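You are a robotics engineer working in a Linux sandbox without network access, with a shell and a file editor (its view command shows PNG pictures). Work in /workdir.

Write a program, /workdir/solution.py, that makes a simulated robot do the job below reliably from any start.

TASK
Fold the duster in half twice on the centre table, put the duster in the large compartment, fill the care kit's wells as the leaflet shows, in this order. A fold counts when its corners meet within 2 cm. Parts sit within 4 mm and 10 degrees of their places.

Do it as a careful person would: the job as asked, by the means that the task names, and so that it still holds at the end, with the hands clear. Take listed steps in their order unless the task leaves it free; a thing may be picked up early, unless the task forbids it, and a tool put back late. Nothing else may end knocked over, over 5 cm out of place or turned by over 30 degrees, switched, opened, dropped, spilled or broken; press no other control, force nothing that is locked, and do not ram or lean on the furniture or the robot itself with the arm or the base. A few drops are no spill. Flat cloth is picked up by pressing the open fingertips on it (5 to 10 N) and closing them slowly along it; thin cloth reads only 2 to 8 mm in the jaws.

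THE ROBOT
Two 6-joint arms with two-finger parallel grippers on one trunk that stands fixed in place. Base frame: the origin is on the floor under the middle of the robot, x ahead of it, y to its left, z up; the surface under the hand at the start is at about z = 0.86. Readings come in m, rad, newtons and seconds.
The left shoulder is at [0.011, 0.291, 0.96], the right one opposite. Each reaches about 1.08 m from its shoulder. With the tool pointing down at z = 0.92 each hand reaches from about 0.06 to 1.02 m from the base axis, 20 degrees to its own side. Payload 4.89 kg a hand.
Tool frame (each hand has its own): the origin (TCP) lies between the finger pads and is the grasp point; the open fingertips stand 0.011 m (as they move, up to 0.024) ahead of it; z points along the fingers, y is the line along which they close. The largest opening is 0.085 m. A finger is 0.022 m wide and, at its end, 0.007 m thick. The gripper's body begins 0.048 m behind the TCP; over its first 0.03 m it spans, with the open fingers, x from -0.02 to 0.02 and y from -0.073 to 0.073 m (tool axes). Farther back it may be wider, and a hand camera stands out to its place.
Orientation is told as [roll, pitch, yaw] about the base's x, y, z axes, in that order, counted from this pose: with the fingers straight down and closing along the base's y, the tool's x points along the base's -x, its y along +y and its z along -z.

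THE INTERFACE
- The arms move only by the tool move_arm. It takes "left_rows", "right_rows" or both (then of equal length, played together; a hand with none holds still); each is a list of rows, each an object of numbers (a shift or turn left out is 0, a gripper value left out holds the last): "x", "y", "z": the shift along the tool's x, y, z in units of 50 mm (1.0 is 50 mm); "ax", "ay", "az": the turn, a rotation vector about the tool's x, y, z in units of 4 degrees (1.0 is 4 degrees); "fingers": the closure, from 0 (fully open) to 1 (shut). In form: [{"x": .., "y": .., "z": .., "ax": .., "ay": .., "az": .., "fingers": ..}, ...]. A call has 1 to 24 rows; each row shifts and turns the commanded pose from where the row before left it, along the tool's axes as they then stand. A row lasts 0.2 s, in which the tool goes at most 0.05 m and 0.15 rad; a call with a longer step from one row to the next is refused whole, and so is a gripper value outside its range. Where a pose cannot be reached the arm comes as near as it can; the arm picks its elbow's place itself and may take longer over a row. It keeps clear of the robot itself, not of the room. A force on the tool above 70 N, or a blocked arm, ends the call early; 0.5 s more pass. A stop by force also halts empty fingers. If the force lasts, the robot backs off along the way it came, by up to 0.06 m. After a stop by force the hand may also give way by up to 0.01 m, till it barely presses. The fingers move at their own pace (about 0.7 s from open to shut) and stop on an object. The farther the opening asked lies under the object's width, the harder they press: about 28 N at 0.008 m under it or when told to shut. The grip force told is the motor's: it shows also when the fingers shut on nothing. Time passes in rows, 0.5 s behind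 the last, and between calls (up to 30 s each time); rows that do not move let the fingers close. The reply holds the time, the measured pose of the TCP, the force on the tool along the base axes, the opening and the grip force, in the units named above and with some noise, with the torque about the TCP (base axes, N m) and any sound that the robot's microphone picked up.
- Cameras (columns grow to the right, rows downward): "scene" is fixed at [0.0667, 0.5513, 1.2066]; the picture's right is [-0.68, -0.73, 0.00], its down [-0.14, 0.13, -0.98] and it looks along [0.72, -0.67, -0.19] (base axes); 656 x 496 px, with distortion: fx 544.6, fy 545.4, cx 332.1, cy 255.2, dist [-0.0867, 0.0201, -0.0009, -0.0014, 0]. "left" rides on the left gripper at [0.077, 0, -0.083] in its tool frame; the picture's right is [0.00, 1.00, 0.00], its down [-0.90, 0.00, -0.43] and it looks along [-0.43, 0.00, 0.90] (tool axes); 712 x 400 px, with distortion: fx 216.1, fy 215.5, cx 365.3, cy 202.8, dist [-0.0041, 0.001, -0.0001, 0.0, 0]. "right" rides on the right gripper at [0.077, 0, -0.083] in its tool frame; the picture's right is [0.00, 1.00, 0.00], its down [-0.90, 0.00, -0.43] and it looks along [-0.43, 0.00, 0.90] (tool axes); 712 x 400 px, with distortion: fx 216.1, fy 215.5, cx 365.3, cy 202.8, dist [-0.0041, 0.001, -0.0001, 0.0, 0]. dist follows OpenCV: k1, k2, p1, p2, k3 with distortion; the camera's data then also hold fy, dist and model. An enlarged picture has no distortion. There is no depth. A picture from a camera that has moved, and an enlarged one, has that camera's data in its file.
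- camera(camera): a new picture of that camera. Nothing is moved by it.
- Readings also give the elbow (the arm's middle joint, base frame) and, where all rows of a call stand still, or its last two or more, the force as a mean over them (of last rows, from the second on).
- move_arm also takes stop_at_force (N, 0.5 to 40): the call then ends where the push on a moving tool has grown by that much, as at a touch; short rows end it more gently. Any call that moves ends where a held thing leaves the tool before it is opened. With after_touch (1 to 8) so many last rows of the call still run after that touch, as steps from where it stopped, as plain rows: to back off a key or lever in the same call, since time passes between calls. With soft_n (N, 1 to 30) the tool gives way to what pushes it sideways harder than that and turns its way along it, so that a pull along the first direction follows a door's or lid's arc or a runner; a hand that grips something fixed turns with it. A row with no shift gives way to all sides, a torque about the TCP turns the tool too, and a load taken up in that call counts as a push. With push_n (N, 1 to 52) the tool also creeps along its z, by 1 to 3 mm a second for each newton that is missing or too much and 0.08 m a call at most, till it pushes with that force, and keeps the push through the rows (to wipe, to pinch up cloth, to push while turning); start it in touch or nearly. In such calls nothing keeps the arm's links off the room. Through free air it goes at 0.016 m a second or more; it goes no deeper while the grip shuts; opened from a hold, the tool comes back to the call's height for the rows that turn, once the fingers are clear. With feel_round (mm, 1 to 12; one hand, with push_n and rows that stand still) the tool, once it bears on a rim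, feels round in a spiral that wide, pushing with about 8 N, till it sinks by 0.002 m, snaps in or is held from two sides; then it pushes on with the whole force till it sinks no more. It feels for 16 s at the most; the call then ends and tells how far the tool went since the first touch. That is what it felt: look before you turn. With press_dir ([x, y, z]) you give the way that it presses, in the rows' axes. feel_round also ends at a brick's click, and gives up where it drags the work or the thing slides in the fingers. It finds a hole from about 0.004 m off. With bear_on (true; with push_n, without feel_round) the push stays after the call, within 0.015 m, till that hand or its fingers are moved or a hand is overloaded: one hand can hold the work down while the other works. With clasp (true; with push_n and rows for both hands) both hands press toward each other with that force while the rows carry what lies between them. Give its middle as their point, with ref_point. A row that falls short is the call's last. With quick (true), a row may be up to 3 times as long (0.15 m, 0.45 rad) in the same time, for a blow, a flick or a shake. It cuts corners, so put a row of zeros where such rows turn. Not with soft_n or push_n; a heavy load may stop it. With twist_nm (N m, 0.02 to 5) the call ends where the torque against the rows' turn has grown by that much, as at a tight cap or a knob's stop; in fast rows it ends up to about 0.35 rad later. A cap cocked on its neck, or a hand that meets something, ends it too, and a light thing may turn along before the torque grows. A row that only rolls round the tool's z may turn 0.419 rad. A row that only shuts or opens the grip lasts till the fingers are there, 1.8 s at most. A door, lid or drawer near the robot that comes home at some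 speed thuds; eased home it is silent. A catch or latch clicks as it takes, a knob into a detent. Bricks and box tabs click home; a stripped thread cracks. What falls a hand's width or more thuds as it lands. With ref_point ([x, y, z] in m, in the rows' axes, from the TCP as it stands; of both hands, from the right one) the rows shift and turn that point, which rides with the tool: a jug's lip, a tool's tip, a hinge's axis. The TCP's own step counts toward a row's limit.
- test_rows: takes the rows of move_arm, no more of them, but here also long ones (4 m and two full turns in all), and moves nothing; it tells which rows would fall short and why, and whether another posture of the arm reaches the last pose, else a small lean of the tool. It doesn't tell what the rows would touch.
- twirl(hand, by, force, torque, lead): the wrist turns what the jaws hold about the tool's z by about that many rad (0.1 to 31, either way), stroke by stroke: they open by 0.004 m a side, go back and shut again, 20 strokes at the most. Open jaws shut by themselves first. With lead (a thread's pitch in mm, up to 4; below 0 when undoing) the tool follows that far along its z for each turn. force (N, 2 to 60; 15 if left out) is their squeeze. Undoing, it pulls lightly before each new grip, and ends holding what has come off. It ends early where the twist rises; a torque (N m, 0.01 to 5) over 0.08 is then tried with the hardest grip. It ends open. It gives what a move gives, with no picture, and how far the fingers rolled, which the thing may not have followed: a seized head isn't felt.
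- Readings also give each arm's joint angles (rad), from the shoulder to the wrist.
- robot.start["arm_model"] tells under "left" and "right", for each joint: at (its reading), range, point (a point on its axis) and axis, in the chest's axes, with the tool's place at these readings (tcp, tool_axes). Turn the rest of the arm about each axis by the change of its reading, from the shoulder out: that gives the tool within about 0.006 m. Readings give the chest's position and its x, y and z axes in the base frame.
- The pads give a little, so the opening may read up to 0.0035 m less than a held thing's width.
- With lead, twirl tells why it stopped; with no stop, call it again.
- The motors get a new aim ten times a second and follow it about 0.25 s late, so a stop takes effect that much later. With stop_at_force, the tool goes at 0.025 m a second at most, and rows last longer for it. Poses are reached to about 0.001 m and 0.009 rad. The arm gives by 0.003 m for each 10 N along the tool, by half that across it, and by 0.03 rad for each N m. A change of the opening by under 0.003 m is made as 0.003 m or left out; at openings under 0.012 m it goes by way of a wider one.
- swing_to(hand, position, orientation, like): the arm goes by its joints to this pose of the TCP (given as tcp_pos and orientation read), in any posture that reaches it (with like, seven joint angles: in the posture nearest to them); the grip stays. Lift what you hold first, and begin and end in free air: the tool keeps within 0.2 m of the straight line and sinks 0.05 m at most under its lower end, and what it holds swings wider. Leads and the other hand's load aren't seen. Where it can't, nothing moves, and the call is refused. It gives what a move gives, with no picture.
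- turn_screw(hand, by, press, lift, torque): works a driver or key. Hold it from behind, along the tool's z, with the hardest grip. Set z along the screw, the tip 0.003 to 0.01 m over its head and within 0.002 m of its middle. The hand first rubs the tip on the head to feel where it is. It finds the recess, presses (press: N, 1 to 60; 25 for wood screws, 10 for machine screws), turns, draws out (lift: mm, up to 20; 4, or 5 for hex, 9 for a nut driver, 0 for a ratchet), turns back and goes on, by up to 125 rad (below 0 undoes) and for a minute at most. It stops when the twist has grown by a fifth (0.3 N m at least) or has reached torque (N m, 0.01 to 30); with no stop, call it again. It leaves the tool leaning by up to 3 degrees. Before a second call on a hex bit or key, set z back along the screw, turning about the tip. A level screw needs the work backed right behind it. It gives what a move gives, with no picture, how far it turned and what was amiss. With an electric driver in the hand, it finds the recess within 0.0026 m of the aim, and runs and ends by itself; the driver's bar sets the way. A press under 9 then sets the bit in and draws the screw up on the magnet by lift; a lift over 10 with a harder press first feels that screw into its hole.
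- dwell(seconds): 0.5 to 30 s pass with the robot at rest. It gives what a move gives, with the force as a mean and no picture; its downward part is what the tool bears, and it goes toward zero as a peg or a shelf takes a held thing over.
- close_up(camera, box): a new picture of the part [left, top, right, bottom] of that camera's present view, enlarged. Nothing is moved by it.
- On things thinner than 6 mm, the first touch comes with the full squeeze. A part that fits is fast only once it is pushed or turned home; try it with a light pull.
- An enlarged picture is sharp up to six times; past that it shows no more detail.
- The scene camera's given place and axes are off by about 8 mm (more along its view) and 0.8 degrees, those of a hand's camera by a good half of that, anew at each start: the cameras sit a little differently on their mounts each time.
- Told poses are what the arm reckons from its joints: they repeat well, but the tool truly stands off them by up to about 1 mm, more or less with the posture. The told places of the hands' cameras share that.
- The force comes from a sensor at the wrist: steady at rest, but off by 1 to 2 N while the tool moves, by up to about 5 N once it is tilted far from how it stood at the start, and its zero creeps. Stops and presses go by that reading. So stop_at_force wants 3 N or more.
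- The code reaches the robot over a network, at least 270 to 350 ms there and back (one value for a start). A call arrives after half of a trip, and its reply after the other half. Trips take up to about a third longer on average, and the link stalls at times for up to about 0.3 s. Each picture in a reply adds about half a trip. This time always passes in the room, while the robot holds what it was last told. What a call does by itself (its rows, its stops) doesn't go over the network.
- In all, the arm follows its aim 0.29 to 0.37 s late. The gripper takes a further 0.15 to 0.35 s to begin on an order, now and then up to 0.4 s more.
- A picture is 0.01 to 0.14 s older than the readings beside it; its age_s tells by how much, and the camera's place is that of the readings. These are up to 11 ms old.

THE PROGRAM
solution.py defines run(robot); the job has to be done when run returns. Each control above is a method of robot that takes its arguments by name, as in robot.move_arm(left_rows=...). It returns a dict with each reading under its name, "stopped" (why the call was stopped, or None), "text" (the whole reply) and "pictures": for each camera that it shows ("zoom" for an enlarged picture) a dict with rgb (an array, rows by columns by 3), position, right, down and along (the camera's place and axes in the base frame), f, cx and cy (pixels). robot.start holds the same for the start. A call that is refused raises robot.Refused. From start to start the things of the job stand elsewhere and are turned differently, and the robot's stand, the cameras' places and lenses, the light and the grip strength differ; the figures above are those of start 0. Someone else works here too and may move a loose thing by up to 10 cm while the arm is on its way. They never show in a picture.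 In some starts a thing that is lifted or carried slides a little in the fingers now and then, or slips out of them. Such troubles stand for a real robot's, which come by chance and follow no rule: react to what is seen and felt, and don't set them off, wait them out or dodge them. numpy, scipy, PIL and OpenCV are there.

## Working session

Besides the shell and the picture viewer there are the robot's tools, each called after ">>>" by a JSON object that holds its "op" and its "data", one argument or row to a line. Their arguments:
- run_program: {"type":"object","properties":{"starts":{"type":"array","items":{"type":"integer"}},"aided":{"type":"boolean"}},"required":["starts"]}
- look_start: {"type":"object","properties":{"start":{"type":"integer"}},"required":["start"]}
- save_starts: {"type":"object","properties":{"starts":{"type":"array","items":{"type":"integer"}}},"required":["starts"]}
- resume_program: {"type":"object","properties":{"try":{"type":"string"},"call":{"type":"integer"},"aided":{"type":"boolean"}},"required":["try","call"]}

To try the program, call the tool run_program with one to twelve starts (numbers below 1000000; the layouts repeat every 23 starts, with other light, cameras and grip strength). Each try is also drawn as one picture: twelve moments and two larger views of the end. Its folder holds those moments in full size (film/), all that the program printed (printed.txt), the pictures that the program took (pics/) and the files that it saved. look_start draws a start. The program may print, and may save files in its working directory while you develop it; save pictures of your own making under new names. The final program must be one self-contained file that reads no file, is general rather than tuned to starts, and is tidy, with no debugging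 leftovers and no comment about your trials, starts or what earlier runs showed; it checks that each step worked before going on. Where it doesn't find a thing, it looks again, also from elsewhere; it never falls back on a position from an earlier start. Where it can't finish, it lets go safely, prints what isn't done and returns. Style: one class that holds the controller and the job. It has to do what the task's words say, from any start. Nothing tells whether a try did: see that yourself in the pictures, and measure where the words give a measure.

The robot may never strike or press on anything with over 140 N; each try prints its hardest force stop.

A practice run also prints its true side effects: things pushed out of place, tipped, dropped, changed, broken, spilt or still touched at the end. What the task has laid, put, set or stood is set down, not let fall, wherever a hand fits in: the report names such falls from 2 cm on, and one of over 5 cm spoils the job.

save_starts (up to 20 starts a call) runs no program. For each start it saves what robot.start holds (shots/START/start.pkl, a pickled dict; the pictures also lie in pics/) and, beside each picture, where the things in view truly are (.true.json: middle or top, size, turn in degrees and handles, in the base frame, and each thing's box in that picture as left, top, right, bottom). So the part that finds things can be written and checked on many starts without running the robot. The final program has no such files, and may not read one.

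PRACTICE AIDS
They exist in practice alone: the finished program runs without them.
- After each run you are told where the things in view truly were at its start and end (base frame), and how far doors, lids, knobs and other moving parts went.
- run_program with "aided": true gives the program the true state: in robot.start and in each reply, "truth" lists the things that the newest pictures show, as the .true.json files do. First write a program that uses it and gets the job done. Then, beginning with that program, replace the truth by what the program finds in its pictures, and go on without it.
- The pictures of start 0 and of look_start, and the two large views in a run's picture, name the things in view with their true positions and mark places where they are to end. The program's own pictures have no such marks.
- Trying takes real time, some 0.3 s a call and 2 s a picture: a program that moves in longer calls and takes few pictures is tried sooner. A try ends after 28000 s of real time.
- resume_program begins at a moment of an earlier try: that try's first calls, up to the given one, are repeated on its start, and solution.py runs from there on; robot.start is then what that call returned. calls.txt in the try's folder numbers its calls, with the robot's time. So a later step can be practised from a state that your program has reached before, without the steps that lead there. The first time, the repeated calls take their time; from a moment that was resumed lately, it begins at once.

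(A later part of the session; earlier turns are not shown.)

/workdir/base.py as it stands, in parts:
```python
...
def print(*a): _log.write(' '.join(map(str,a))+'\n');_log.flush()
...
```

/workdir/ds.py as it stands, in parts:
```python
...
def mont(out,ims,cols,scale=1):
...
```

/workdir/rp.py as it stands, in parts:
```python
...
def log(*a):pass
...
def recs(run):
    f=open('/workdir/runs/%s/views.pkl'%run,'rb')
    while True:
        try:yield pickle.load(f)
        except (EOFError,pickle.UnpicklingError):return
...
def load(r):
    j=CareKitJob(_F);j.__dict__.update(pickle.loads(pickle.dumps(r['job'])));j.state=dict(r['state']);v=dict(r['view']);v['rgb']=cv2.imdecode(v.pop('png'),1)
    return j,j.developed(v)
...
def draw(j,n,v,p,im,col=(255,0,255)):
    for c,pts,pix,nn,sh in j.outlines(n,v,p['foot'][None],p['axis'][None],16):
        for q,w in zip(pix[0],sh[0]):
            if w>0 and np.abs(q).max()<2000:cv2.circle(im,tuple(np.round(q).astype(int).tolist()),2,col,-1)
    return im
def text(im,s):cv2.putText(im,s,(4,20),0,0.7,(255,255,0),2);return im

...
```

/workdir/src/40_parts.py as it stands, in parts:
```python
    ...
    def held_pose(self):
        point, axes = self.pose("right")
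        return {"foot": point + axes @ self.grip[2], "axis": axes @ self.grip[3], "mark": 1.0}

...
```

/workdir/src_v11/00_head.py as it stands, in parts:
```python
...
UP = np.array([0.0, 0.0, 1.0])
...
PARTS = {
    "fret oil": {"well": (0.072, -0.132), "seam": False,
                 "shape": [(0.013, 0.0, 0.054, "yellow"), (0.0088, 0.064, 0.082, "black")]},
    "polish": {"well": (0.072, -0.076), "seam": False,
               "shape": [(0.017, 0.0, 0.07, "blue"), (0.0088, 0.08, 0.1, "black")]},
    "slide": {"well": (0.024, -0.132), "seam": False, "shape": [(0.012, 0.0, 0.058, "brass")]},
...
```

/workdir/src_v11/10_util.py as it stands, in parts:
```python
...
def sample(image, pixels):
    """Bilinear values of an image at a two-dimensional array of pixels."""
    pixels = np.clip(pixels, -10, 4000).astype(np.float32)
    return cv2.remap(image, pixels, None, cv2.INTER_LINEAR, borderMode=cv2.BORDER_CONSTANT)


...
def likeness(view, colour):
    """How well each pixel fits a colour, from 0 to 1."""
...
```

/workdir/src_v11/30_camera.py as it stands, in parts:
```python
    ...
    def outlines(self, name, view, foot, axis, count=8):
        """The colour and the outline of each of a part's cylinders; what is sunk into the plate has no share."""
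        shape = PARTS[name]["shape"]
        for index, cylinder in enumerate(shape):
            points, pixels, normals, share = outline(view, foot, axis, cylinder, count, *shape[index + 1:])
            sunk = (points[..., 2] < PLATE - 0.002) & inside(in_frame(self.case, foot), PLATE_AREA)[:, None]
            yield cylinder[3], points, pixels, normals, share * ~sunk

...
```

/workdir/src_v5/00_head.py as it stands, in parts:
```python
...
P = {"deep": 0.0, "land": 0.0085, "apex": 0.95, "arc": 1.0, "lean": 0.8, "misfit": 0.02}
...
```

```bash
cd /workdir; cat ds.py | head -30; cat > t40.py <<'E'
from rp import *
run=sys.argv[1];want=sys.argv[2].split(',')
ims=[];last=None
for r in recs(run):
    if 'slippage' not in r['by']:continue
    if str(int(round(r['t']))) not in want:continue
    j,v=load(r);name=[n for n in PARTS if n not in j.parts][0]
    im=draw(j,name,v,j.held_pose(),np.ascontiguousarray(v['rgb']).copy())
    ims.append(text(im[100:400,165:565].copy(),'%s %d'%(name,r['t'])))
while len(ims)%3:ims.append(0*ims[0])
cv2.imwrite('v/a.png',np.vstack([np.hstack(ims[i:i+3]) for i in range(0,len(ims),3)])[...,::-1])
E
grep slippage runs/046_start74/log.txt | cut -c1-90 | awk 'NR%3==1' | head -40
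```

```text
import pickle,numpy as np,cv2
S=[0,1,2,5,6,8,9,13,14,15,20,22]
def D(s):return pickle.load(open(f'/workdir/runs/010_start{s}/out.pkl','rb'))
def mont(out,ims,cols,scale=1):
    h=max(i.shape[0] for i in ims);w=max(i.shape[1] for i in ims);rows=-(-len(ims)//cols)
    M=np.zeros((rows*h,cols*w,3),np.uint8)
    for k,i in enumerate(ims):
        if i.ndim==2:i=np.dstack([i]*3)
        M[k//cols*h:k//cols*h+i.shape[0],k%cols*w:k%cols*w+i.shape[1]]=np.clip(i,0,255)
    if scale!=1:M=cv2.resize(M,None,fx=scale,fy=scale,interpolation=cv2.INTER_AREA)
    cv2.imwrite('/workdir/v/'+out+'.png',M[...,::-1])
 101 slippage polish 0.0 0.469 0.359 err [2.8, 1.2, 0.4] tilt 0/0
 108 slippage polish 1.5 0.352 0.276 err [3.4, 1.0, -0.5] tilt 2/2
 115 slippage polish 0.0 0.353 0.322 err [3.0, -0.4, 0.0] tilt 0/0
 189 slippage fret oil 0.0 0.281 0.144 err [1.0, -0.1, -0.3] tilt 0/0
 195 slippage fret oil 15.0 0.108 0.183 err [2.5, 0.2, 15.7] tilt 0/0
 285 slippage fret oil 1.5 0.136 0.049 err [0.9, 0.1, 1.0] tilt 0/0
 324 slippage polish 16.5 0.199 0.479 err [1.0, 0.3, 17.1] tilt 0/0
 331 slippage polish 16.5 0.142 0.338 err [0.7, 0.7, 16.3] tilt 0/0
 368 slippage polish 15.0 0.125 0.216 err [0.8, 0.3, 14.4] tilt 3/0
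 400 slippage polish 0.0 0.258 0.171 err [2.0, 0.2, 0.1] tilt 1/0
 442 slippage slide 24.0 0.282 0.429 err [1.3, 0.8, 0.1] tilt 0/0
 449 slippage slide 19.5 0.155 0.266 err [1.3, 0.4, 0.4] tilt 0/0
 490 slippage brush 0.0 0.474 0.191 err [2.0, 1.0, 0.0] tilt 0/0
 497 slippage brush 1.5 0.079 0.04 err [2.0, 0.5, -0.6] tilt 0/0
 537 slippage lube stick 28.5 0.492 0.602 err [1.1, 0.2, 0.3] tilt 1/0
 572 slippage pin tube 3.0 0.194 0.201 err [2.6, -0.1, -0.1] tilt 90/90
 578 slippage pin tube 4.5 0.767 0.809 err [1.1, 0.2, -2.3] tilt 27/27
 615 slippage pin tube 37.5 0.324 0.436 err [1.3, 0.6, 0.3] tilt 1/0
 659 slippage wax pot 4.5 0.666 0.691 err [0.5, 0.7, 0.8] tilt 90/90
 666 slippage wax pot 7.5 0.658 0.725 err [0.1, 0.7, 0.6] tilt 90/90
 673 slippage wax pot 3.0 0.529 0.423 err [0.1, 0.9, 0.8] tilt 59/59
 680 slippage wax pot 0.0 0.0 0.0 err [0.6, 0.7, 0.6] tilt 4/4
 687 slippage wax pot 36.0 0.0 0.078 err [-0.1, 0.2, -0.3] tilt 0/1
 724 slippage wax pot 0.0 0.194 0.106 err [1.2, 0.5, 0.2] tilt 0/0
```

```bash
cd /workdir; python3 t40.py 046_start74 101,189,195,285,324,442,490,537,578,615,673,687
```

```text
(no output)
```

View /workdir/v/a.png

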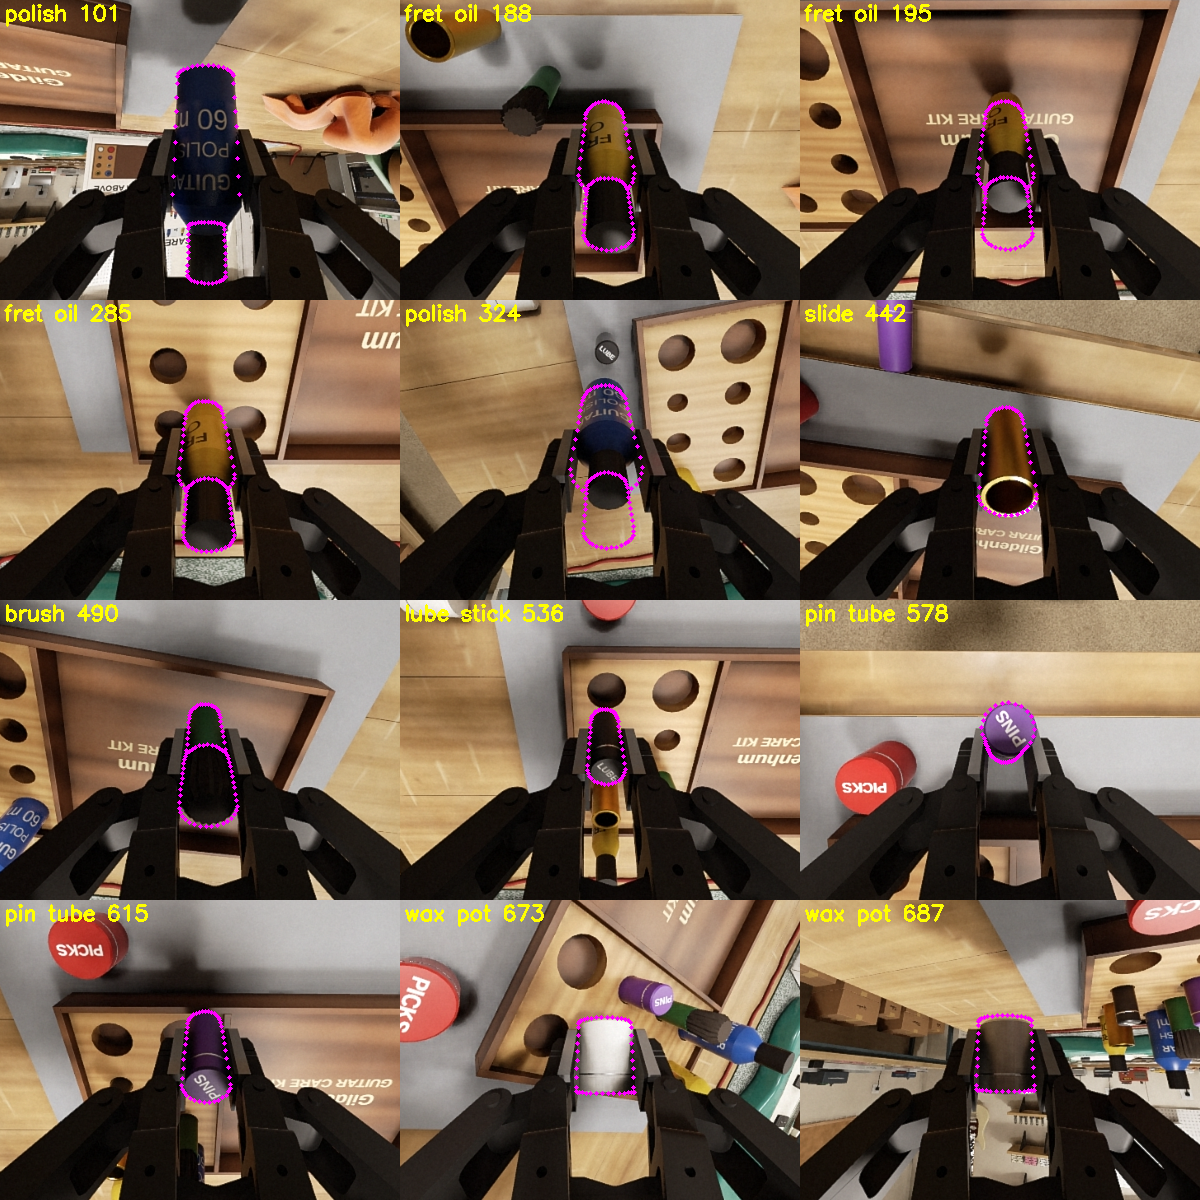

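```bash
cd /workdir; grep -n "def outline" -A32 src/10_util.py; grep -n "def developed" -A32 src/30_camera.py; grep -n "def likeness" -A14 src/10_util.py; grep -n "def sample" -A10 src/10_util.py
```

```text
124:def outline(view, foot, axis, cylinder, count=8, head=None):
125-    """For arrays of cylinders: points on the outline, their pixels, outward normals and shares of its length.
126-
127-    What a head (a second cylinder, further up the axis) covers or joins has no share.
128-    """
129-    radius, low, high = cylinder[:3]
130-    eye = view["position"] - foot
131-    along = np.sum(eye * axis, -1, keepdims=True)
132-    near = unit(eye - along * axis + 1e-9)
133-    grazing = np.arccos(np.minimum(radius / np.maximum(np.sum(eye * near, -1, keepdims=True), 1e-9), 1))
134-    arc, line = np.linspace(-1, 1, 2 * count, endpoint=False), np.linspace(0, 1, count, endpoint=False)
135-    angle = np.concatenate([np.where(along > high, np.pi + arc * (np.pi - grazing), -arc * grazing), 0 * line - grazing,
136-                            np.where(along < low, np.pi - arc * (np.pi - grazing), arc * grazing), 0 * line + grazing], -1)
137-    height = np.concatenate([0 * arc + high, high + line * (low - high), 0 * arc + low, low + line * (high - low)])
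138-    points = (foot[:, None] + height[:, None] * axis[:, None] + radius * np.cos(angle)[..., None] * near[:, None]
139-              + radius * np.sin(angle)[..., None] * np.cross(axis, near)[:, None])
140-    pixels = project(view, points)
141-    tangent = np.roll(pixels[:, ::2], -1, 1) - pixels[:, ::2]
142-    points, pixels = points[:, 1::2], pixels[:, 1::2]
143-    normal = tangent[..., ::-1] * vec(1, -1)
144-    normal *= np.sign(np.sum(normal * (pixels - pixels.mean(1, keepdims=True)), (1, 2)))[:, None, None]
145-    length = np.linalg.norm(normal, axis=-1) * ((grazing > 0) | (angle[:, 1::2] != 0))
146-    share = length / np.maximum(length.sum(1, keepdims=True), 1e-9)
147-    if head is not None:
148-        height = height[1::2]
149-        share = share * ((height < high) | (along > high + np.sum(eye * near, -1, keepdims=True)))
150-        for level in np.linspace(head[1], head[2], 3):
151-            sight = points + ((level - height) / np.maximum(along - height, 1e-3))[..., None] * (view["position"] - points)
152-            share = share * (np.linalg.norm(sight - (foot + level * axis)[:, None], axis=-1) > head[0] + 0.0005)
153-    return points, pixels, unit(normal), share
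154-
155-
156-def nearest_edges(image, pixels, normals, reach, tint=None, depth=0.0):
16:    def developed(self, view):
17-        """Adds the corrected pose, balanced colours and the mask of what the fingers leave free."""
18-        view = self.mounted(view, self.mount[view["hand"]])
19-        white = self.white[view["hand"]]
20-        colours = cv2.GaussianBlur((view["rgb"] / (170.0 if white is None else white)).astype(np.float32), (0, 0), 0.8)
21-        hsv = cv2.cvtColor(colours, cv2.COLOR_RGB2HSV)
22-        hsv[..., 0] = (hsv[..., 0] + 30) % 360 - 30
23-        free = np.ones(colours.shape[:2], np.float32)
24-        point, axes = view["tool"]
25-        tips, links = self.finger_balls(view["opening"]), self.hand_balls(view["opening"])[:16]
26-        for balls, side in itertools.product((tips, links), (-1, 1)):
27-            cloud = (balls[:, None, :3] + (balls[:, None, 3:] + 0.0015) * CORNERS)[side * balls[:, 1] > 0].reshape(-1, 3)
28-            self.blank(free, view, point + cloud @ axes.T)
29-        return {**view, "colours": colours, "tones": np.log(colours + 0.25), "hsv": hsv, "free": free, "likeness": {}}
30-
31-    @staticmethod
32-    def blank(mask, view, cloud):
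33-        cv2.fillConvexPoly(mask, cv2.convexHull(np.clip(project(view, cloud), -5000, 5000).astype(np.int32)), 0)
34-
35-    def picture(self, hand):
36-        return self.view_of(hand, self.call("camera", camera=hand)["pictures"][hand])
37-
38-    def close_up(self, hand, points):
39-        """An enlarged view of the space that the given points span."""
40-        lens = self.robot.start["pictures"][hand]
41-        point, axes = self.pose(hand)
42-        now = self.mounted({"told": (point + axes @ CAMERA_MOUNT, axes @ CAMERA_AXES), "focal": lens["f"],
43-                            "centre": vec(lens["cx"], lens["cy"]), "dist": np.zeros(5)}, self.mount[hand])
44-        pixels = project(now, np.reshape(points, (-1, 3)))
45-        size = vec(*lens["rgb"].shape[1::-1])
46-        half = np.minimum(np.maximum(np.ptp(pixels, axis=0) / 2, size / 12), size / 2)
47-        middle = np.clip((pixels.min(0) + pixels.max(0)) / 2, half, size - half)
48-        box = [int(round(edge)) for edge in (*(middle - half), *(middle + half))]
112:def likeness(view, colour):
113-    """How well each pixel fits a colour, from 0 to 1."""
114-    if colour not in view["likeness"]:
115-        fit, (hue, saturation, brightness) = 1.0, cv2.split(view["hsv"])
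116-        if colour == "black":
117-            saturation = saturation * np.minimum(brightness / 0.5, 1)
118-        for channel, (low, high), softness in zip((hue, saturation, brightness), COLOURS[colour][:3], (8, 0.12, 0.25)):
119-            fit = fit * np.clip(0.5 + np.minimum(channel - low, high - channel) / softness, 0, 1)
120-        view["likeness"][colour] = fit.astype(np.float32)
121-    return view["likeness"][colour]
122-
123-
124-def outline(view, foot, axis, cylinder, count=8, head=None):
125-    """For arrays of cylinders: points on the outline, their pixels, outward normals and shares of its length.
126-
55:def sample(image, pixels):
56-    """Bilinear values of an image at a two-dimensional array of pixels."""
57-    pixels = np.clip(pixels, -10, 4000).astype(np.float32)
58-    return cv2.remap(image, pixels, None, cv2.INTER_LINEAR, borderMode=cv2.BORDER_CONSTANT)
59-
60-
61-def box_distance(points, box):
62-    """Signed distance of points from a box (centre, axes, half sizes)."""
63-    centre, axes, half = box
64-    beyond = np.abs((points - centre) @ axes) - half
65-    return np.linalg.norm(np.maximum(beyond, 0), axis=-1) + np.minimum(beyond.max(-1), 0)
```

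```bash
cd /workdir; cat > t41.py <<'E'
from rp import *
import re,os
from multiprocessing import Pool
def one(run):
    out=[];L=[l for l in open('runs/%s/log.txt'%run) if ' slippage ' in l];k=0
    for r in recs(run):
        if 'slippage' not in r['by']:continue
        m=re.match(r'\s*(\d+) slippage (.*?) ([\d.]+) ([\d.]+) ([\d.]+) err (\[.*\]|\?)(.*)',L[k]);k+=1
        name=m.group(2);z=eval(m.group(6))[2] if m.group(6)!='?' else np.nan
        j,v=load(r);h=j.held_pose();drops=np.arange(-0.003,0.045,0.001)
        feet,axes=h['foot']-np.outer(drops,UP),np.tile(h['axis'],(len(drops),1))
        rows=[]
        for colour,pts,pix,nn,sh in j.outlines(name,v,feet,axes):
            st=[np.linalg.norm(sample(v['tones'],pix-s*nn)-sample(v['tones'],pix+s*nn),axis=-1) for s in(2,3,4)]
            rows.append(dict(colour=colour,pix=pix,nn=nn,sh=sh,st=st,tint=sample(likeness(v,colour),pix-3*nn),tout=sample(likeness(v,colour),pix+3*nn),free=sample(v['free'],pix)))
        out.append(dict(run=run,t=r['t'],name=name,z=z,rows=rows,drops=drops,lean=j.grip[1],up=h['axis'][2],cx=v['centre'][0]))
    return out
if __name__=='__main__':
    R=[os.path.basename(d) for d in sorted(glob.glob('runs/046_*'))]
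    with Pool(4) as p:D=sum(p.map(one,R),[])
    pickle.dump(D,open('tmp/slip.pkl','wb'));print(len(D))
E
nproc; time python3 t41.py
cat > t42.py <<'E'
import pickle,numpy as np,collections,itertools
D=pickle.load(open('tmp/slip.pkl','rb'))
def score(d,si,tw,full,ny):
    tot=[0,0];w=[0,0]
    for r in d['rows']:
        e=np.minimum(r['st'][si]/full,1)*(1-tw+tw*r['tint'])
        for k,s in enumerate((-1,1)):
            m=r['sh']*(s*r['nn'][...,1]>ny)
            tot[k]=tot[k]+(m*e).sum(1);w[k]=w[k]+m.sum(1)
    return (tot[0]/np.maximum(w[0],1e-6)+tot[1]/np.maximum(w[1],1e-6))/2
if __name__=='__main__':
  for si,tw,full,ny in itertools.product((0,1),(0,0.5),(0.25,0.45),(0.5,0.75)):
    neg=[];pos=[]
    for d in D:
        s=score(d,si,tw,full,ny);far=d['drops']>0.0055;g=s[far].max()-s[~far].max()
        if d['z']>8:pos.append(g if abs(d['drops'][far][s[far].argmax()]*1000-d['z'])<6 else -9)
        elif d['z']<4:neg.append(g)
    neg=np.sort(neg)[::-1];print(si,tw,full,ny,len(neg),np.round(neg[[0,1,2,5,10,20]],2),len(pos),np.round(np.sort(pos),2)[::2])
E
python3 t42.py
```

```text
2
539
0 0 0.25 0.5 521 [0.46 0.43 0.41 0.32 0.24 0.15] 15 [-9.    0.05  0.19  0.22  0.23  0.28  0.35  0.39]
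0 0 0.25 0.75 521 [0.48 0.46 0.45 0.36 0.23 0.16] 15 [-9.    0.17  0.18  0.27  0.29  0.32  0.43  0.53]
0 0 0.45 0.5 521 [0.48 0.44 0.43 0.38 0.29 0.19] 15 [-9.    0.08  0.19  0.22  0.25  0.32  0.39  0.4 ]
0 0 0.45 0.75 521 [0.47 0.45 0.43 0.39 0.29 0.21] 15 [-9.    0.11  0.18  0.29  0.34  0.4   0.49  0.53]
0 0.5 0.25 0.5 521 [0.48 0.43 0.42 0.35 0.28 0.17] 15 [-9.    0.06  0.26  0.28  0.3   0.32  0.35  0.43]
0 0.5 0.25 0.75 521 [0.48 0.47 0.46 0.39 0.28 0.2 ] 15 [-9.    0.2   0.27  0.37  0.39  0.41  0.47  0.63]
0 0.5 0.45 0.5 521 [0.46 0.46 0.45 0.36 0.32 0.19] 15 [-9.    0.1   0.25  0.28  0.3   0.33  0.36  0.44]
0 0.5 0.45 0.75 521 [0.5  0.49 0.45 0.41 0.33 0.23] 15 [-9.    0.12  0.32  0.38  0.39  0.45  0.46  0.6 ]
1 0 0.25 0.5 521 [0.36 0.36 0.34 0.28 0.2  0.16] 15 [-9.   -0.05  0.12  0.16  0.2   0.27  0.32  0.36]
1 0 0.25 0.75 521 [0.38 0.37 0.36 0.28 0.21 0.16] 15 [-9.   -0.02  0.14  0.16  0.24  0.29  0.39  0.45]
1 0 0.45 0.5 521 [0.44 0.42 0.37 0.34 0.25 0.16] 15 [-9.   -0.04  0.17  0.21  0.23  0.31  0.4   0.44]
1 0 0.45 0.75 521 [0.44 0.43 0.41 0.36 0.26 0.19] 15 [-9.    0.07  0.22  0.28  0.29  0.31  0.49  0.56]
1 0.5 0.25 0.5 521 [0.39 0.38 0.36 0.29 0.24 0.15] 15 [-9.    0.03  0.2   0.27  0.29  0.3   0.36  0.42]
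1 0.5 0.25 0.75 521 [0.43 0.41 0.4  0.33 0.26 0.17] 15 [-9.    0.12  0.23  0.31  0.36  0.38  0.45  0.56]
1 0.5 0.45 0.5 521 [0.47 0.43 0.42 0.34 0.27 0.19] 15 [-9.   -0.    0.25  0.3   0.31  0.33  0.39  0.44]
1 0.5 0.45 0.75 521 [0.51 0.47 0.44 0.37 0.29 0.2 ] 15 [-9.    0.13  0.32  0.36  0.39  0.45  0.49  0.64]
real	0m8.079s
user	0m14.083s
sys	0m0.554s
```

```bash
cd /workdir; cat > t43.py <<'E'
from t42 import *
from rp import *
bad=[]
for d in D:
    s=score(d,0,0.5,0.45,0.75);far=d['drops']>0.0055;g=s[far].max()-s[~far].max()
    if (d['z']<4 and g>0.2) or (d['z']>8 and g<0.3):bad.append((g,d,d['drops'][far][s[far].argmax()]));print(d['run'][9:],int(d['t']),d['name'],d['z'],'lean %.2f up %.2f'%(d['lean'],d['up']),'%.2f %.2f'%(s[far].max(),s[~far].max()),round(bad[-1][2]*1000))
bad=sorted(bad,key=lambda b:-b[0])[:24:2];ims=[]
for g,d,dr in bad:
    for r in recs(d['run']):
        if r['t']==d['t'] and 'slippage' in r['by']:
            j,v=load(r);h=j.held_pose();im=np.ascontiguousarray(v['rgb']).copy()
            for p,c in((h,(255,0,255)),({**h,'foot':h['foot']-dr*UP},(0,255,0))):
                for _,pts,pix,nn,sh in j.outlines(d['name'],v,p['foot'][None],p['axis'][None],8):
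                    for q,w in zip(pix[0],sh[0]):
                        if w>0:cv2.circle(im,tuple(np.round(q).astype(int).tolist()),1,c,-1)
            ims.append(text(im[110:360,265:465].copy(),'%s %d'%(d['name'][:6],d['t'])));break
mont('a',ims,6,1)
E
python3 t43.py
```

```text
1012 502 lube stick 0.5 lean 0.78 up -0.00 1.00 0.66 7
1012 513 lube stick 21.6 lean 0.78 up 0.99 0.40 0.16 44
1012 515 lube stick 21.2 lean 0.78 up 0.99 0.52 0.44 44
1025 604 lube stick -0.4 lean 0.78 up 0.62 0.96 0.73 9
1041 431 lube stick 0.3 lean 0.00 up 1.00 0.90 0.61 26
2018 151 polish -0.7 lean 0.79 up 1.00 0.65 0.42 17
2018 154 polish 0.7 lean 0.79 up 1.00 0.62 0.37 36
54 169 polish 0.6 lean 0.78 up 1.00 0.71 0.27 17
54 172 polish 0.3 lean 0.78 up 1.00 0.72 0.27 17
54 174 polish 0.5 lean 0.78 up 1.00 0.65 0.24 17
54 176 polish 0.6 lean 0.78 up 1.00 0.62 0.24 17
54 179 polish 0.0 lean 0.78 up 1.00 0.72 0.22 17
54 181 polish 0.2 lean 0.78 up 1.00 0.69 0.25 41
54 184 polish -0.1 lean 0.78 up 1.00 0.74 0.23 39
54 186 polish 1.0 lean 0.78 up 1.00 0.66 0.30 18
66 106 polish 0.2 lean 0.79 up 1.00 0.71 0.51 17
66 108 polish 0.4 lean 0.79 up 1.00 0.69 0.40 17
66 111 polish -0.1 lean 0.79 up 1.00 0.64 0.41 17
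66 113 polish 0.1 lean 0.79 up 1.00 0.57 0.34 17
66 115 polish -0.3 lean 0.79 up 1.00 0.62 0.38 17
66 118 polish 0.1 lean 0.79 up 1.00 0.71 0.38 36
66 120 polish 0.3 lean 0.79 up 1.00 0.72 0.40 36
66 123 polish -0.4 lean 0.79 up 1.00 0.71 0.39 17
66 125 polish -0.2 lean 0.79 up 1.00 0.64 0.43 16
74 105 polish 0.4 lean 0.79 up 1.00 0.64 0.24 36
74 117 polish 0.1 lean 0.79 up 1.00 0.56 0.36 16
74 193 fret oil 15.4 lean 0.01 up 1.00 0.68 0.56 16
```

View /workdir/v/a.png

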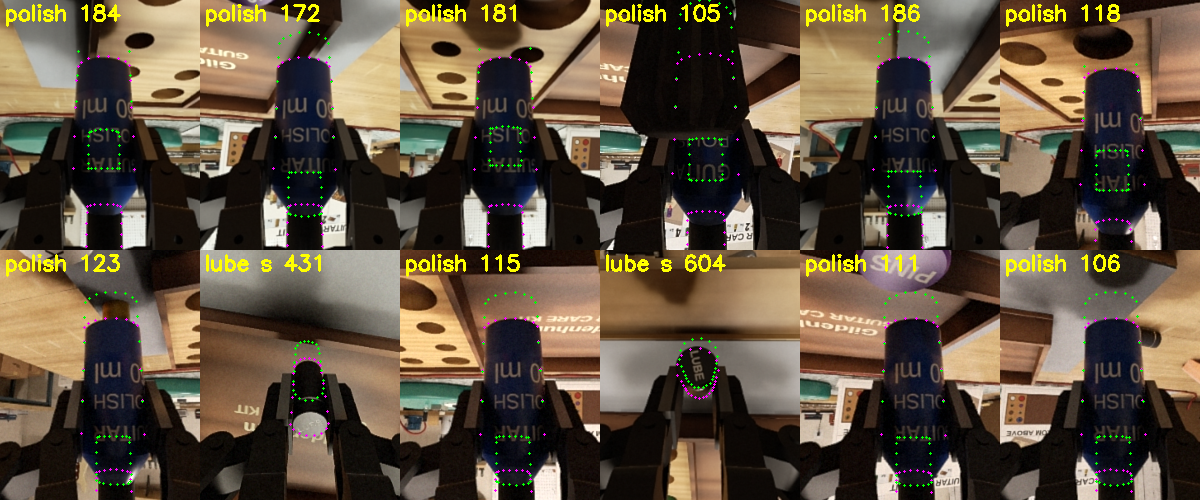

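```bash
cd /workdir; cat > t42.py <<'E'
import pickle,numpy as np,collections,itertools
D=pickle.load(open('tmp/slip.pkl','rb'))
def ends(d,si,tw,full,k):
    o=[]
    for r,sl in((d['rows'][0],slice(12+k,20-k)),(d['rows'][-1],slice(k,8-k))):
        e=np.minimum(r['st'][si]/full,1)*(1-tw+tw*r['tint'])
        o.append(e[:,sl].mean(1))
    return np.array(o)
def score(d,si,tw,full,k,how):
    o=ends(d,si,tw,full,k)
    return o.mean(0) if how==0 else np.sqrt(o.prod(0))
if __name__=='__main__':
  for si,tw,full,k,how in itertools.product((0,1),(0,0.5,0.8),(0.3,0.5),(1,),(0,1)):
    neg=[];pos=[]
    for d in D:
        s=score(d,si,tw,full,k,how);far=d['drops']>0.0075;g=s[far].max()-s[d['drops']<0.0055].max()
        if d['z']>8:pos.append(g if abs(d['drops'][far][s[far].argmax()]*1000-d['z'])<6 else -9)
        elif d['z']<4:neg.append(g)
    neg=np.sort(neg)[::-1];print(si,tw,full,k,how,np.round(neg[[0,1,2,5,10,20]],2),np.round(np.sort(pos),2)[[0,1,2,3,4,6,10]])
E
python3 t42.py
```

```text
0 0 0.3 1 0 [0.36 0.3  0.27 0.23 0.17 0.08] [-9.   -9.   -0.09 -0.08  0.06  0.19  0.35]
0 0 0.3 1 1 [0.85 0.74 0.72 0.61 0.33 0.11] [-9.   -9.   -0.1  -0.1   0.06  0.19  0.37]
0 0 0.5 1 0 [0.28 0.24 0.24 0.18 0.16 0.03] [-9.   -9.   -0.11 -0.06  0.11  0.26  0.41]
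0 0 0.5 1 1 [0.7  0.63 0.59 0.51 0.32 0.11] [-9.   -9.   -0.15 -0.13  0.1   0.28  0.42]
0 0.5 0.3 1 0 [0.3  0.28 0.26 0.18 0.1  0.06] [-9.   -9.    0.14  0.14  0.2   0.27  0.39]
0 0.5 0.3 1 1 [0.74 0.51 0.45 0.36 0.24 0.06] [-9.   -9.    0.04  0.12  0.16  0.21  0.37]
0 0.5 0.5 1 0 [0.29 0.24 0.24 0.14 0.1  0.04] [-9.   -9.    0.1   0.18  0.18  0.31  0.42]
0 0.5 0.5 1 1 [0.63 0.42 0.39 0.29 0.18 0.07] [-9.   -9.    0.02  0.06  0.19  0.29  0.4 ]
0 0.8 0.3 1 0 [0.31 0.3  0.28 0.24 0.15 0.1 ] [-9.   -9.    0.06  0.27  0.27  0.35  0.38]
0 0.8 0.3 1 1 [0.74 0.31 0.29 0.24 0.14 0.04] [-9.    0.09  0.1   0.15  0.18  0.23  0.26]
0 0.8 0.5 1 0 [0.29 0.28 0.24 0.19 0.16 0.08] [-9.   -9.    0.01  0.27  0.3   0.36  0.4 ]
0 0.8 0.5 1 1 [0.63 0.26 0.24 0.19 0.13 0.04] [-9.    0.07  0.11  0.14  0.17  0.25  0.3 ]
1 0 0.3 1 0 [0.4  0.35 0.34 0.27 0.22 0.1 ] [-9.   -9.   -0.03  0.02  0.05  0.09  0.32]
1 0 0.3 1 1 [0.87 0.85 0.8  0.74 0.28 0.1 ] [-9.   -9.   -0.03  0.02  0.05  0.09  0.34]
1 0 0.5 1 0 [0.38 0.28 0.27 0.21 0.14 0.08] [-9.   -9.   -0.03 -0.02  0.04  0.26  0.39]
1 0 0.5 1 1 [0.79 0.73 0.68 0.64 0.3  0.1 ] [-9.   -9.   -0.04 -0.02  0.03  0.27  0.39]
1 0.5 0.3 1 0 [0.41 0.27 0.26 0.16 0.14 0.09] [-9.   -9.    0.09  0.16  0.2   0.25  0.34]
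1 0.5 0.3 1 1 [0.87 0.51 0.5  0.43 0.18 0.09] [-9.   -9.    0.08  0.12  0.15  0.2   0.3 ]
1 0.5 0.5 1 0 [0.38 0.28 0.27 0.19 0.11 0.08] [-9.   -9.    0.13  0.18  0.21  0.3   0.38]
1 0.5 0.5 1 1 [0.79 0.44 0.44 0.37 0.21 0.07] [-9.   -9.    0.12  0.14  0.15  0.26  0.37]
1 0.8 0.3 1 0 [0.41 0.28 0.26 0.23 0.17 0.11] [-9.   -9.   -9.   -9.    0.23  0.29  0.39]
1 0.8 0.3 1 1 [0.87 0.38 0.36 0.31 0.17 0.11] [-9.   -9.    0.03  0.14  0.16  0.19  0.26]
1 0.8 0.5 1 0 [0.38 0.3  0.26 0.2  0.16 0.1 ] [-9.   -9.    0.05  0.24  0.3   0.36  0.39]
1 0.8 0.5 1 1 [0.79 0.31 0.28 0.24 0.13 0.07] [-9.   -9.    0.08  0.12  0.16  0.24  0.26]
```

```bash
cd /workdir; cat > t44.py <<'E'
from rp import *
import re,os
from multiprocessing import Pool
drops=np.arange(0,0.045,0.0015)
def patches(j,name,v,drops):
    h=j.held_pose();feet,axes=h['foot']-np.outer(drops,UP),np.tile(h['axis'],(len(drops),1));o=[]
    for _,_,pix,_,_ in j.outlines(name,v,feet,axes):
        c=pix.mean(1,keepdims=True)
        o+=[sample(v['tones'],c+k*(pix-c)) for k in(0.3,0.5,0.7,0.85)]
    return np.concatenate(o,1)
def one(run):
    out=[];L=[l for l in open('runs/%s/log.txt'%run) if ' slippage ' in l];k=0;prev=None;first=None
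    for r in recs(run):
        if 'slippage' not in r['by']:prev=None;continue
        m=re.match(r'\s*(\d+) slippage (.*?) ([\d.]+) ([\d.]+) ([\d.]+) err (\[.*\]|\?)(.*)',L[k]);k+=1
        name=m.group(2);z=eval(m.group(6))[2] if m.group(6)!='?' else np.nan
        j,v=load(r);P=patches(j,name,v,drops)
        if prev is not None:out.append(dict(run=run,t=r['t'],name=name,z=z,z0=prev[1],P=P,ref=prev[0],first=first))
        else:first=P[0]
        prev=(P[int(np.clip(round(z/1.5),0,29)) if z>8 else 0],z)
    return out
if __name__=='__main__':
    R=[os.path.basename(d) for d in sorted(glob.glob('runs/046_*'))]
    with Pool(2) as p:D=sum(p.map(one,R),[])
    pickle.dump(D,open('tmp/slip2.pkl','wb'));print(len(D))
    for how in range(3):
      for key in('ref','first'):
        neg=[];pos=[]
        for d in D:
            x=d['P']-d[key]
            if how==1:x=x-np.median(x,1,keepdims=True)
            if how==2:x=x-x.mean(1,keepdims=True)
            c=np.linalg.norm(x,axis=-1).mean(1);far=drops>0.006;g=c[~far].min()-c[far].min()
            if d['z']>8:pos.append((d['name'][:4],round(d['z']),round(drops[c.argmin()]*1000),round(float(g),2)))
            elif d['z']<4:neg.append(g)
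        print(how,key,np.round(np.sort(neg)[::-1][[0,1,2,5,10,20,200]],2),pos)
E
python3 t44.py
```

```text
440
0 ref [ 0.06  0.04  0.02  0.   -0.02 -0.03 -0.18] [('lube', 22, 3, -0.01), ('lube', 21, 16, 0.05), ('fret', 15, 21, 0.46), ('fret', 16, 15, 0.53), ('poli', 17, 16, 0.41), ('poli', 17, 16, 0.44), ('poli', 17, 18, 0.44), ('poli', 17, 16, 0.31), ('poli', 16, 16, 0.38), ('poli', 15, 14, 0.35), ('poli', 14, 15, 0.38), ('poli', 14, 15, 0.34)]
0 first [ 0.73  0.69  0.63  0.56  0.23  0.11 -0.15] [('lube', 22, 6, -0.0), ('lube', 21, 2, -0.01), ('fret', 15, 21, 0.5), ('fret', 16, 21, 0.46), ('poli', 17, 0, -0.34), ('poli', 17, 0, -0.3), ('poli', 17, 2, -0.15), ('poli', 17, 0, -0.31), ('poli', 16, 0, -0.33), ('poli', 15, 0, -0.46), ('poli', 14, 0, -0.35), ('poli', 14, 0, -0.3)]
1 ref [ 0.18  0.07  0.05  0.02 -0.01 -0.03 -0.17] [('lube', 22, 44, 0.03), ('lube', 21, 18, 0.07), ('fret', 15, 21, 0.5), ('fret', 16, 15, 0.54), ('poli', 17, 16, 0.46), ('poli', 17, 16, 0.45), ('poli', 17, 18, 0.44), ('poli', 17, 16, 0.31), ('poli', 16, 16, 0.38), ('poli', 15, 14, 0.35), ('poli', 14, 16, 0.39), ('poli', 14, 15, 0.34)]
1 first [ 0.25  0.17  0.16  0.15  0.1   0.03 -0.14] [('lube', 22, 44, 0.04), ('lube', 21, 44, 0.07), ('fret', 15, 21, 0.5), ('fret', 16, 21, 0.46), ('poli', 17, 0, -0.4), ('poli', 17, 0, -0.34), ('poli', 17, 0, -0.21), ('poli', 17, 0, -0.33), ('poli', 16, 0, -0.33), ('poli', 15, 0, -0.47), ('poli', 14, 0, -0.35), ('poli', 14, 0, -0.3)]
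2 ref [ 0.25  0.11  0.03  0.01 -0.01 -0.03 -0.17] [('lube', 22, 44, 0.03), ('lube', 21, 18, 0.07), ('fret', 15, 21, 0.53), ('fret', 16, 15, 0.54), ('poli', 17, 16, 0.51), ('poli', 17, 16, 0.5), ('poli', 17, 18, 0.47), ('poli', 17, 16, 0.35), ('poli', 16, 16, 0.44), ('poli', 15, 14, 0.41), ('poli', 14, 16, 0.46), ('poli', 14, 15, 0.39)]
2 first [ 0.27  0.19  0.18  0.15  0.11  0.03 -0.14] [('lube', 22, 44, 0.01), ('lube', 21, 44, 0.04), ('fret', 15, 21, 0.55), ('fret', 16, 21, 0.51), ('poli', 17, 0, -0.43), ('poli', 17, 0, -0.36), ('poli', 17, 0, -0.22), ('poli', 17, 0, -0.35), ('poli', 16, 0, -0.38), ('poli', 15, 0, -0.56), ('poli', 14, 0, -0.42), ('poli', 14, 0, -0.34)]
```

```bash
cd /workdir; cat ed.py; cat src/60_job.py; grep -n "self.grip" src/20_motion.py src/30_camera.py src/15_cloth.py; grep -n "def play" -A28 src/20_motion.py; grep -n "def let_all_go" -A22 src/*.py | cut -d- -f3-
```

```text
def sub(f,a,b,n=1):
    f='/workdir/src/'+f+'.py';s=open(f).read();assert a in s,(f,a[:70]);open(f,'w').write(s.replace(a,b,n))
def method(f,name,new):
    """replace a whole method"""
    import re
    f='/workdir/src/'+f+'.py';s=open(f).read();m=re.search(r'(    @staticmethod\n)?    def '+name+r'\(.*?(?=\n    (def |@static|# ----)|\Z)',s,re.S);assert m,name
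    open(f,'w').write(s[:m.start()]+new.strip('\n')+'\n'+s[m.end():] if new.strip() else s[:m.start()]+s[m.end()+1:])

    # ---- the job ----

    def learn_case(self):
        self.rest("left")
        self.find_case()
        self.rest("right")

    def learn_work_area(self):
        self.find_work_area()
        self.adjust_left_camera()
        self.measure_edge()
        self.rest("left")

    def withdraw(self):
        self.rest(*HANDS)

    def persist(self, step):
        """Does a step, and takes it up again with free hands if it breaks off; tells whether it came to its end."""
        for _ in range(4):
            try:
                step()
                return True
            except MISHAPS as mishap:
                print("Broken off:", mishap)
                log("BROKEN", __import__("traceback").format_exc()[-150:])
                with contextlib.suppress(*MISHAPS):
                    self.let_all_go()
                    self.withdraw()
        return False

    def work(self):
        """Does the steps in their order, as far as they go, and prints what is not done."""
        for step in (self.learn_case, self.learn_work_area, self.survey, self.clear_work_area,
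                     self.fold_and_stow, self.fill_wells):
            if not self.persist(step):
                break
        self.persist(self.withdraw)
        undone = ["the duster is not folded twice"] if self.folds < 2 else []
        undone += [] if self.stowed else ["the duster is not seen lying folded in the large compartment"]
        undone += [f"the {name} is not in its well" for name in PARTS if name not in self.seated]
        print("Not done: " + "; ".join(undone) + "." if undone else "Done.")


def run(robot):
    CareKitJob(robot).work()
src/20_motion.py:18:        self.grip = None
src/20_motion.py:276:        self.grip = self.load["right"] = None
src/30_camera.py:231:        if self.grip:
47:    def play(self, paths, opening=None, **options):
48-        """Runs paths of equal length (hand: positions, axes); returns why they stopped, if they did."""
49-        rows = {}
50-        for hand, (points, axes) in paths.items():
51-            before = np.concatenate([[self.aim[hand][1]], axes[:-1]])
52-            steps = np.diff(points, axis=0, prepend=[self.aim[hand][0]])
53-            shifts = np.einsum("nij,ni->nj", before, steps) / 0.05
54-            turns = Rotation.from_matrix(before.transpose(0, 2, 1) @ axes).as_rotvec(degrees=True) / 4
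55-            rows[hand] = [dict(zip(("x", "y", "z", "ax", "ay", "az"), map(float, row)))
56-                          for row in np.hstack([shifts, turns])]
57-            if opening is not None:
58-                for row, value in zip(rows[hand], np.broadcast_to(opening, len(points))):
59-                    row["fingers"] = float(np.clip(1 - value / FULL_OPENING, 0, 1))
60-        stop = None
61-        for first in range(0, len(points), 24):
62-            reply = self.call("move_arm", **{hand + "_rows": rows[hand][first:first + 24] for hand in rows}, **options)
63-            stop = reply["stopped"] or ("out of reach" if "out of reach" in reply["text"] else None)
64-            if stop:
65-                break
66-        for hand, (points, axes) in paths.items():
67-            measured = self.pose(hand)
68-            strayed = np.linalg.norm(measured[0] - points[-1]) > 0.0025 or np.abs(measured[1] - axes[-1]).max() > 0.03
69-            self.aim[hand] = measured if stop or strayed else (points[-1], axes[-1])
70-        return stop
71-
72-    def trace(self, ways, step=0.045, swing=0.13):
73-        """Row poses from the present aims through waypoints (each hand: pose), clear of the wrist's end stops."""
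74-        now = {hand: self.aim[hand] for hand in ways[0]}
75-        pieces = {hand: [] for hand in now}
src/20_motion.py:273:    def let_all_go(self):
        """Lowers a hand that still holds something till it touches, opens it, and lifts low hands clear."""
        self.fixtures.pop("unseen", None)
        self.grip = self.load["right"] = None
        for hand in HANDS:
            self.aim[hand] = self.pose(hand)
            if self.state[hand + "_grip_force"] > 1 and self.width(hand) > EMPTY:
                self.shift([hand], (TABLE - self.aim[hand][0][2]) * UP, step=0.005, stop_at_force=4)
            point, axes = self.aim[hand]
            if point[2] < 1.02:
                self.stay([hand], 3, min(self.width(hand) + 0.012, FULL_OPENING))
                self.move([{hand: self.within_reach(hand, at_height(point, 1.02), axes)}], 0.02)

    def rest_pose(self, hand):
        return vec(0.45, -SIDE[hand] * 0.36, 1.17), TOOL_DOWN

    def rest(self, *hands):
        away = {hand: self.rest_pose(hand) for hand in hands
                if np.linalg.norm(self.aim[hand][0] - self.rest_pose(hand)[0]) > 0.02}
        if away:
            self.travel(away)
```

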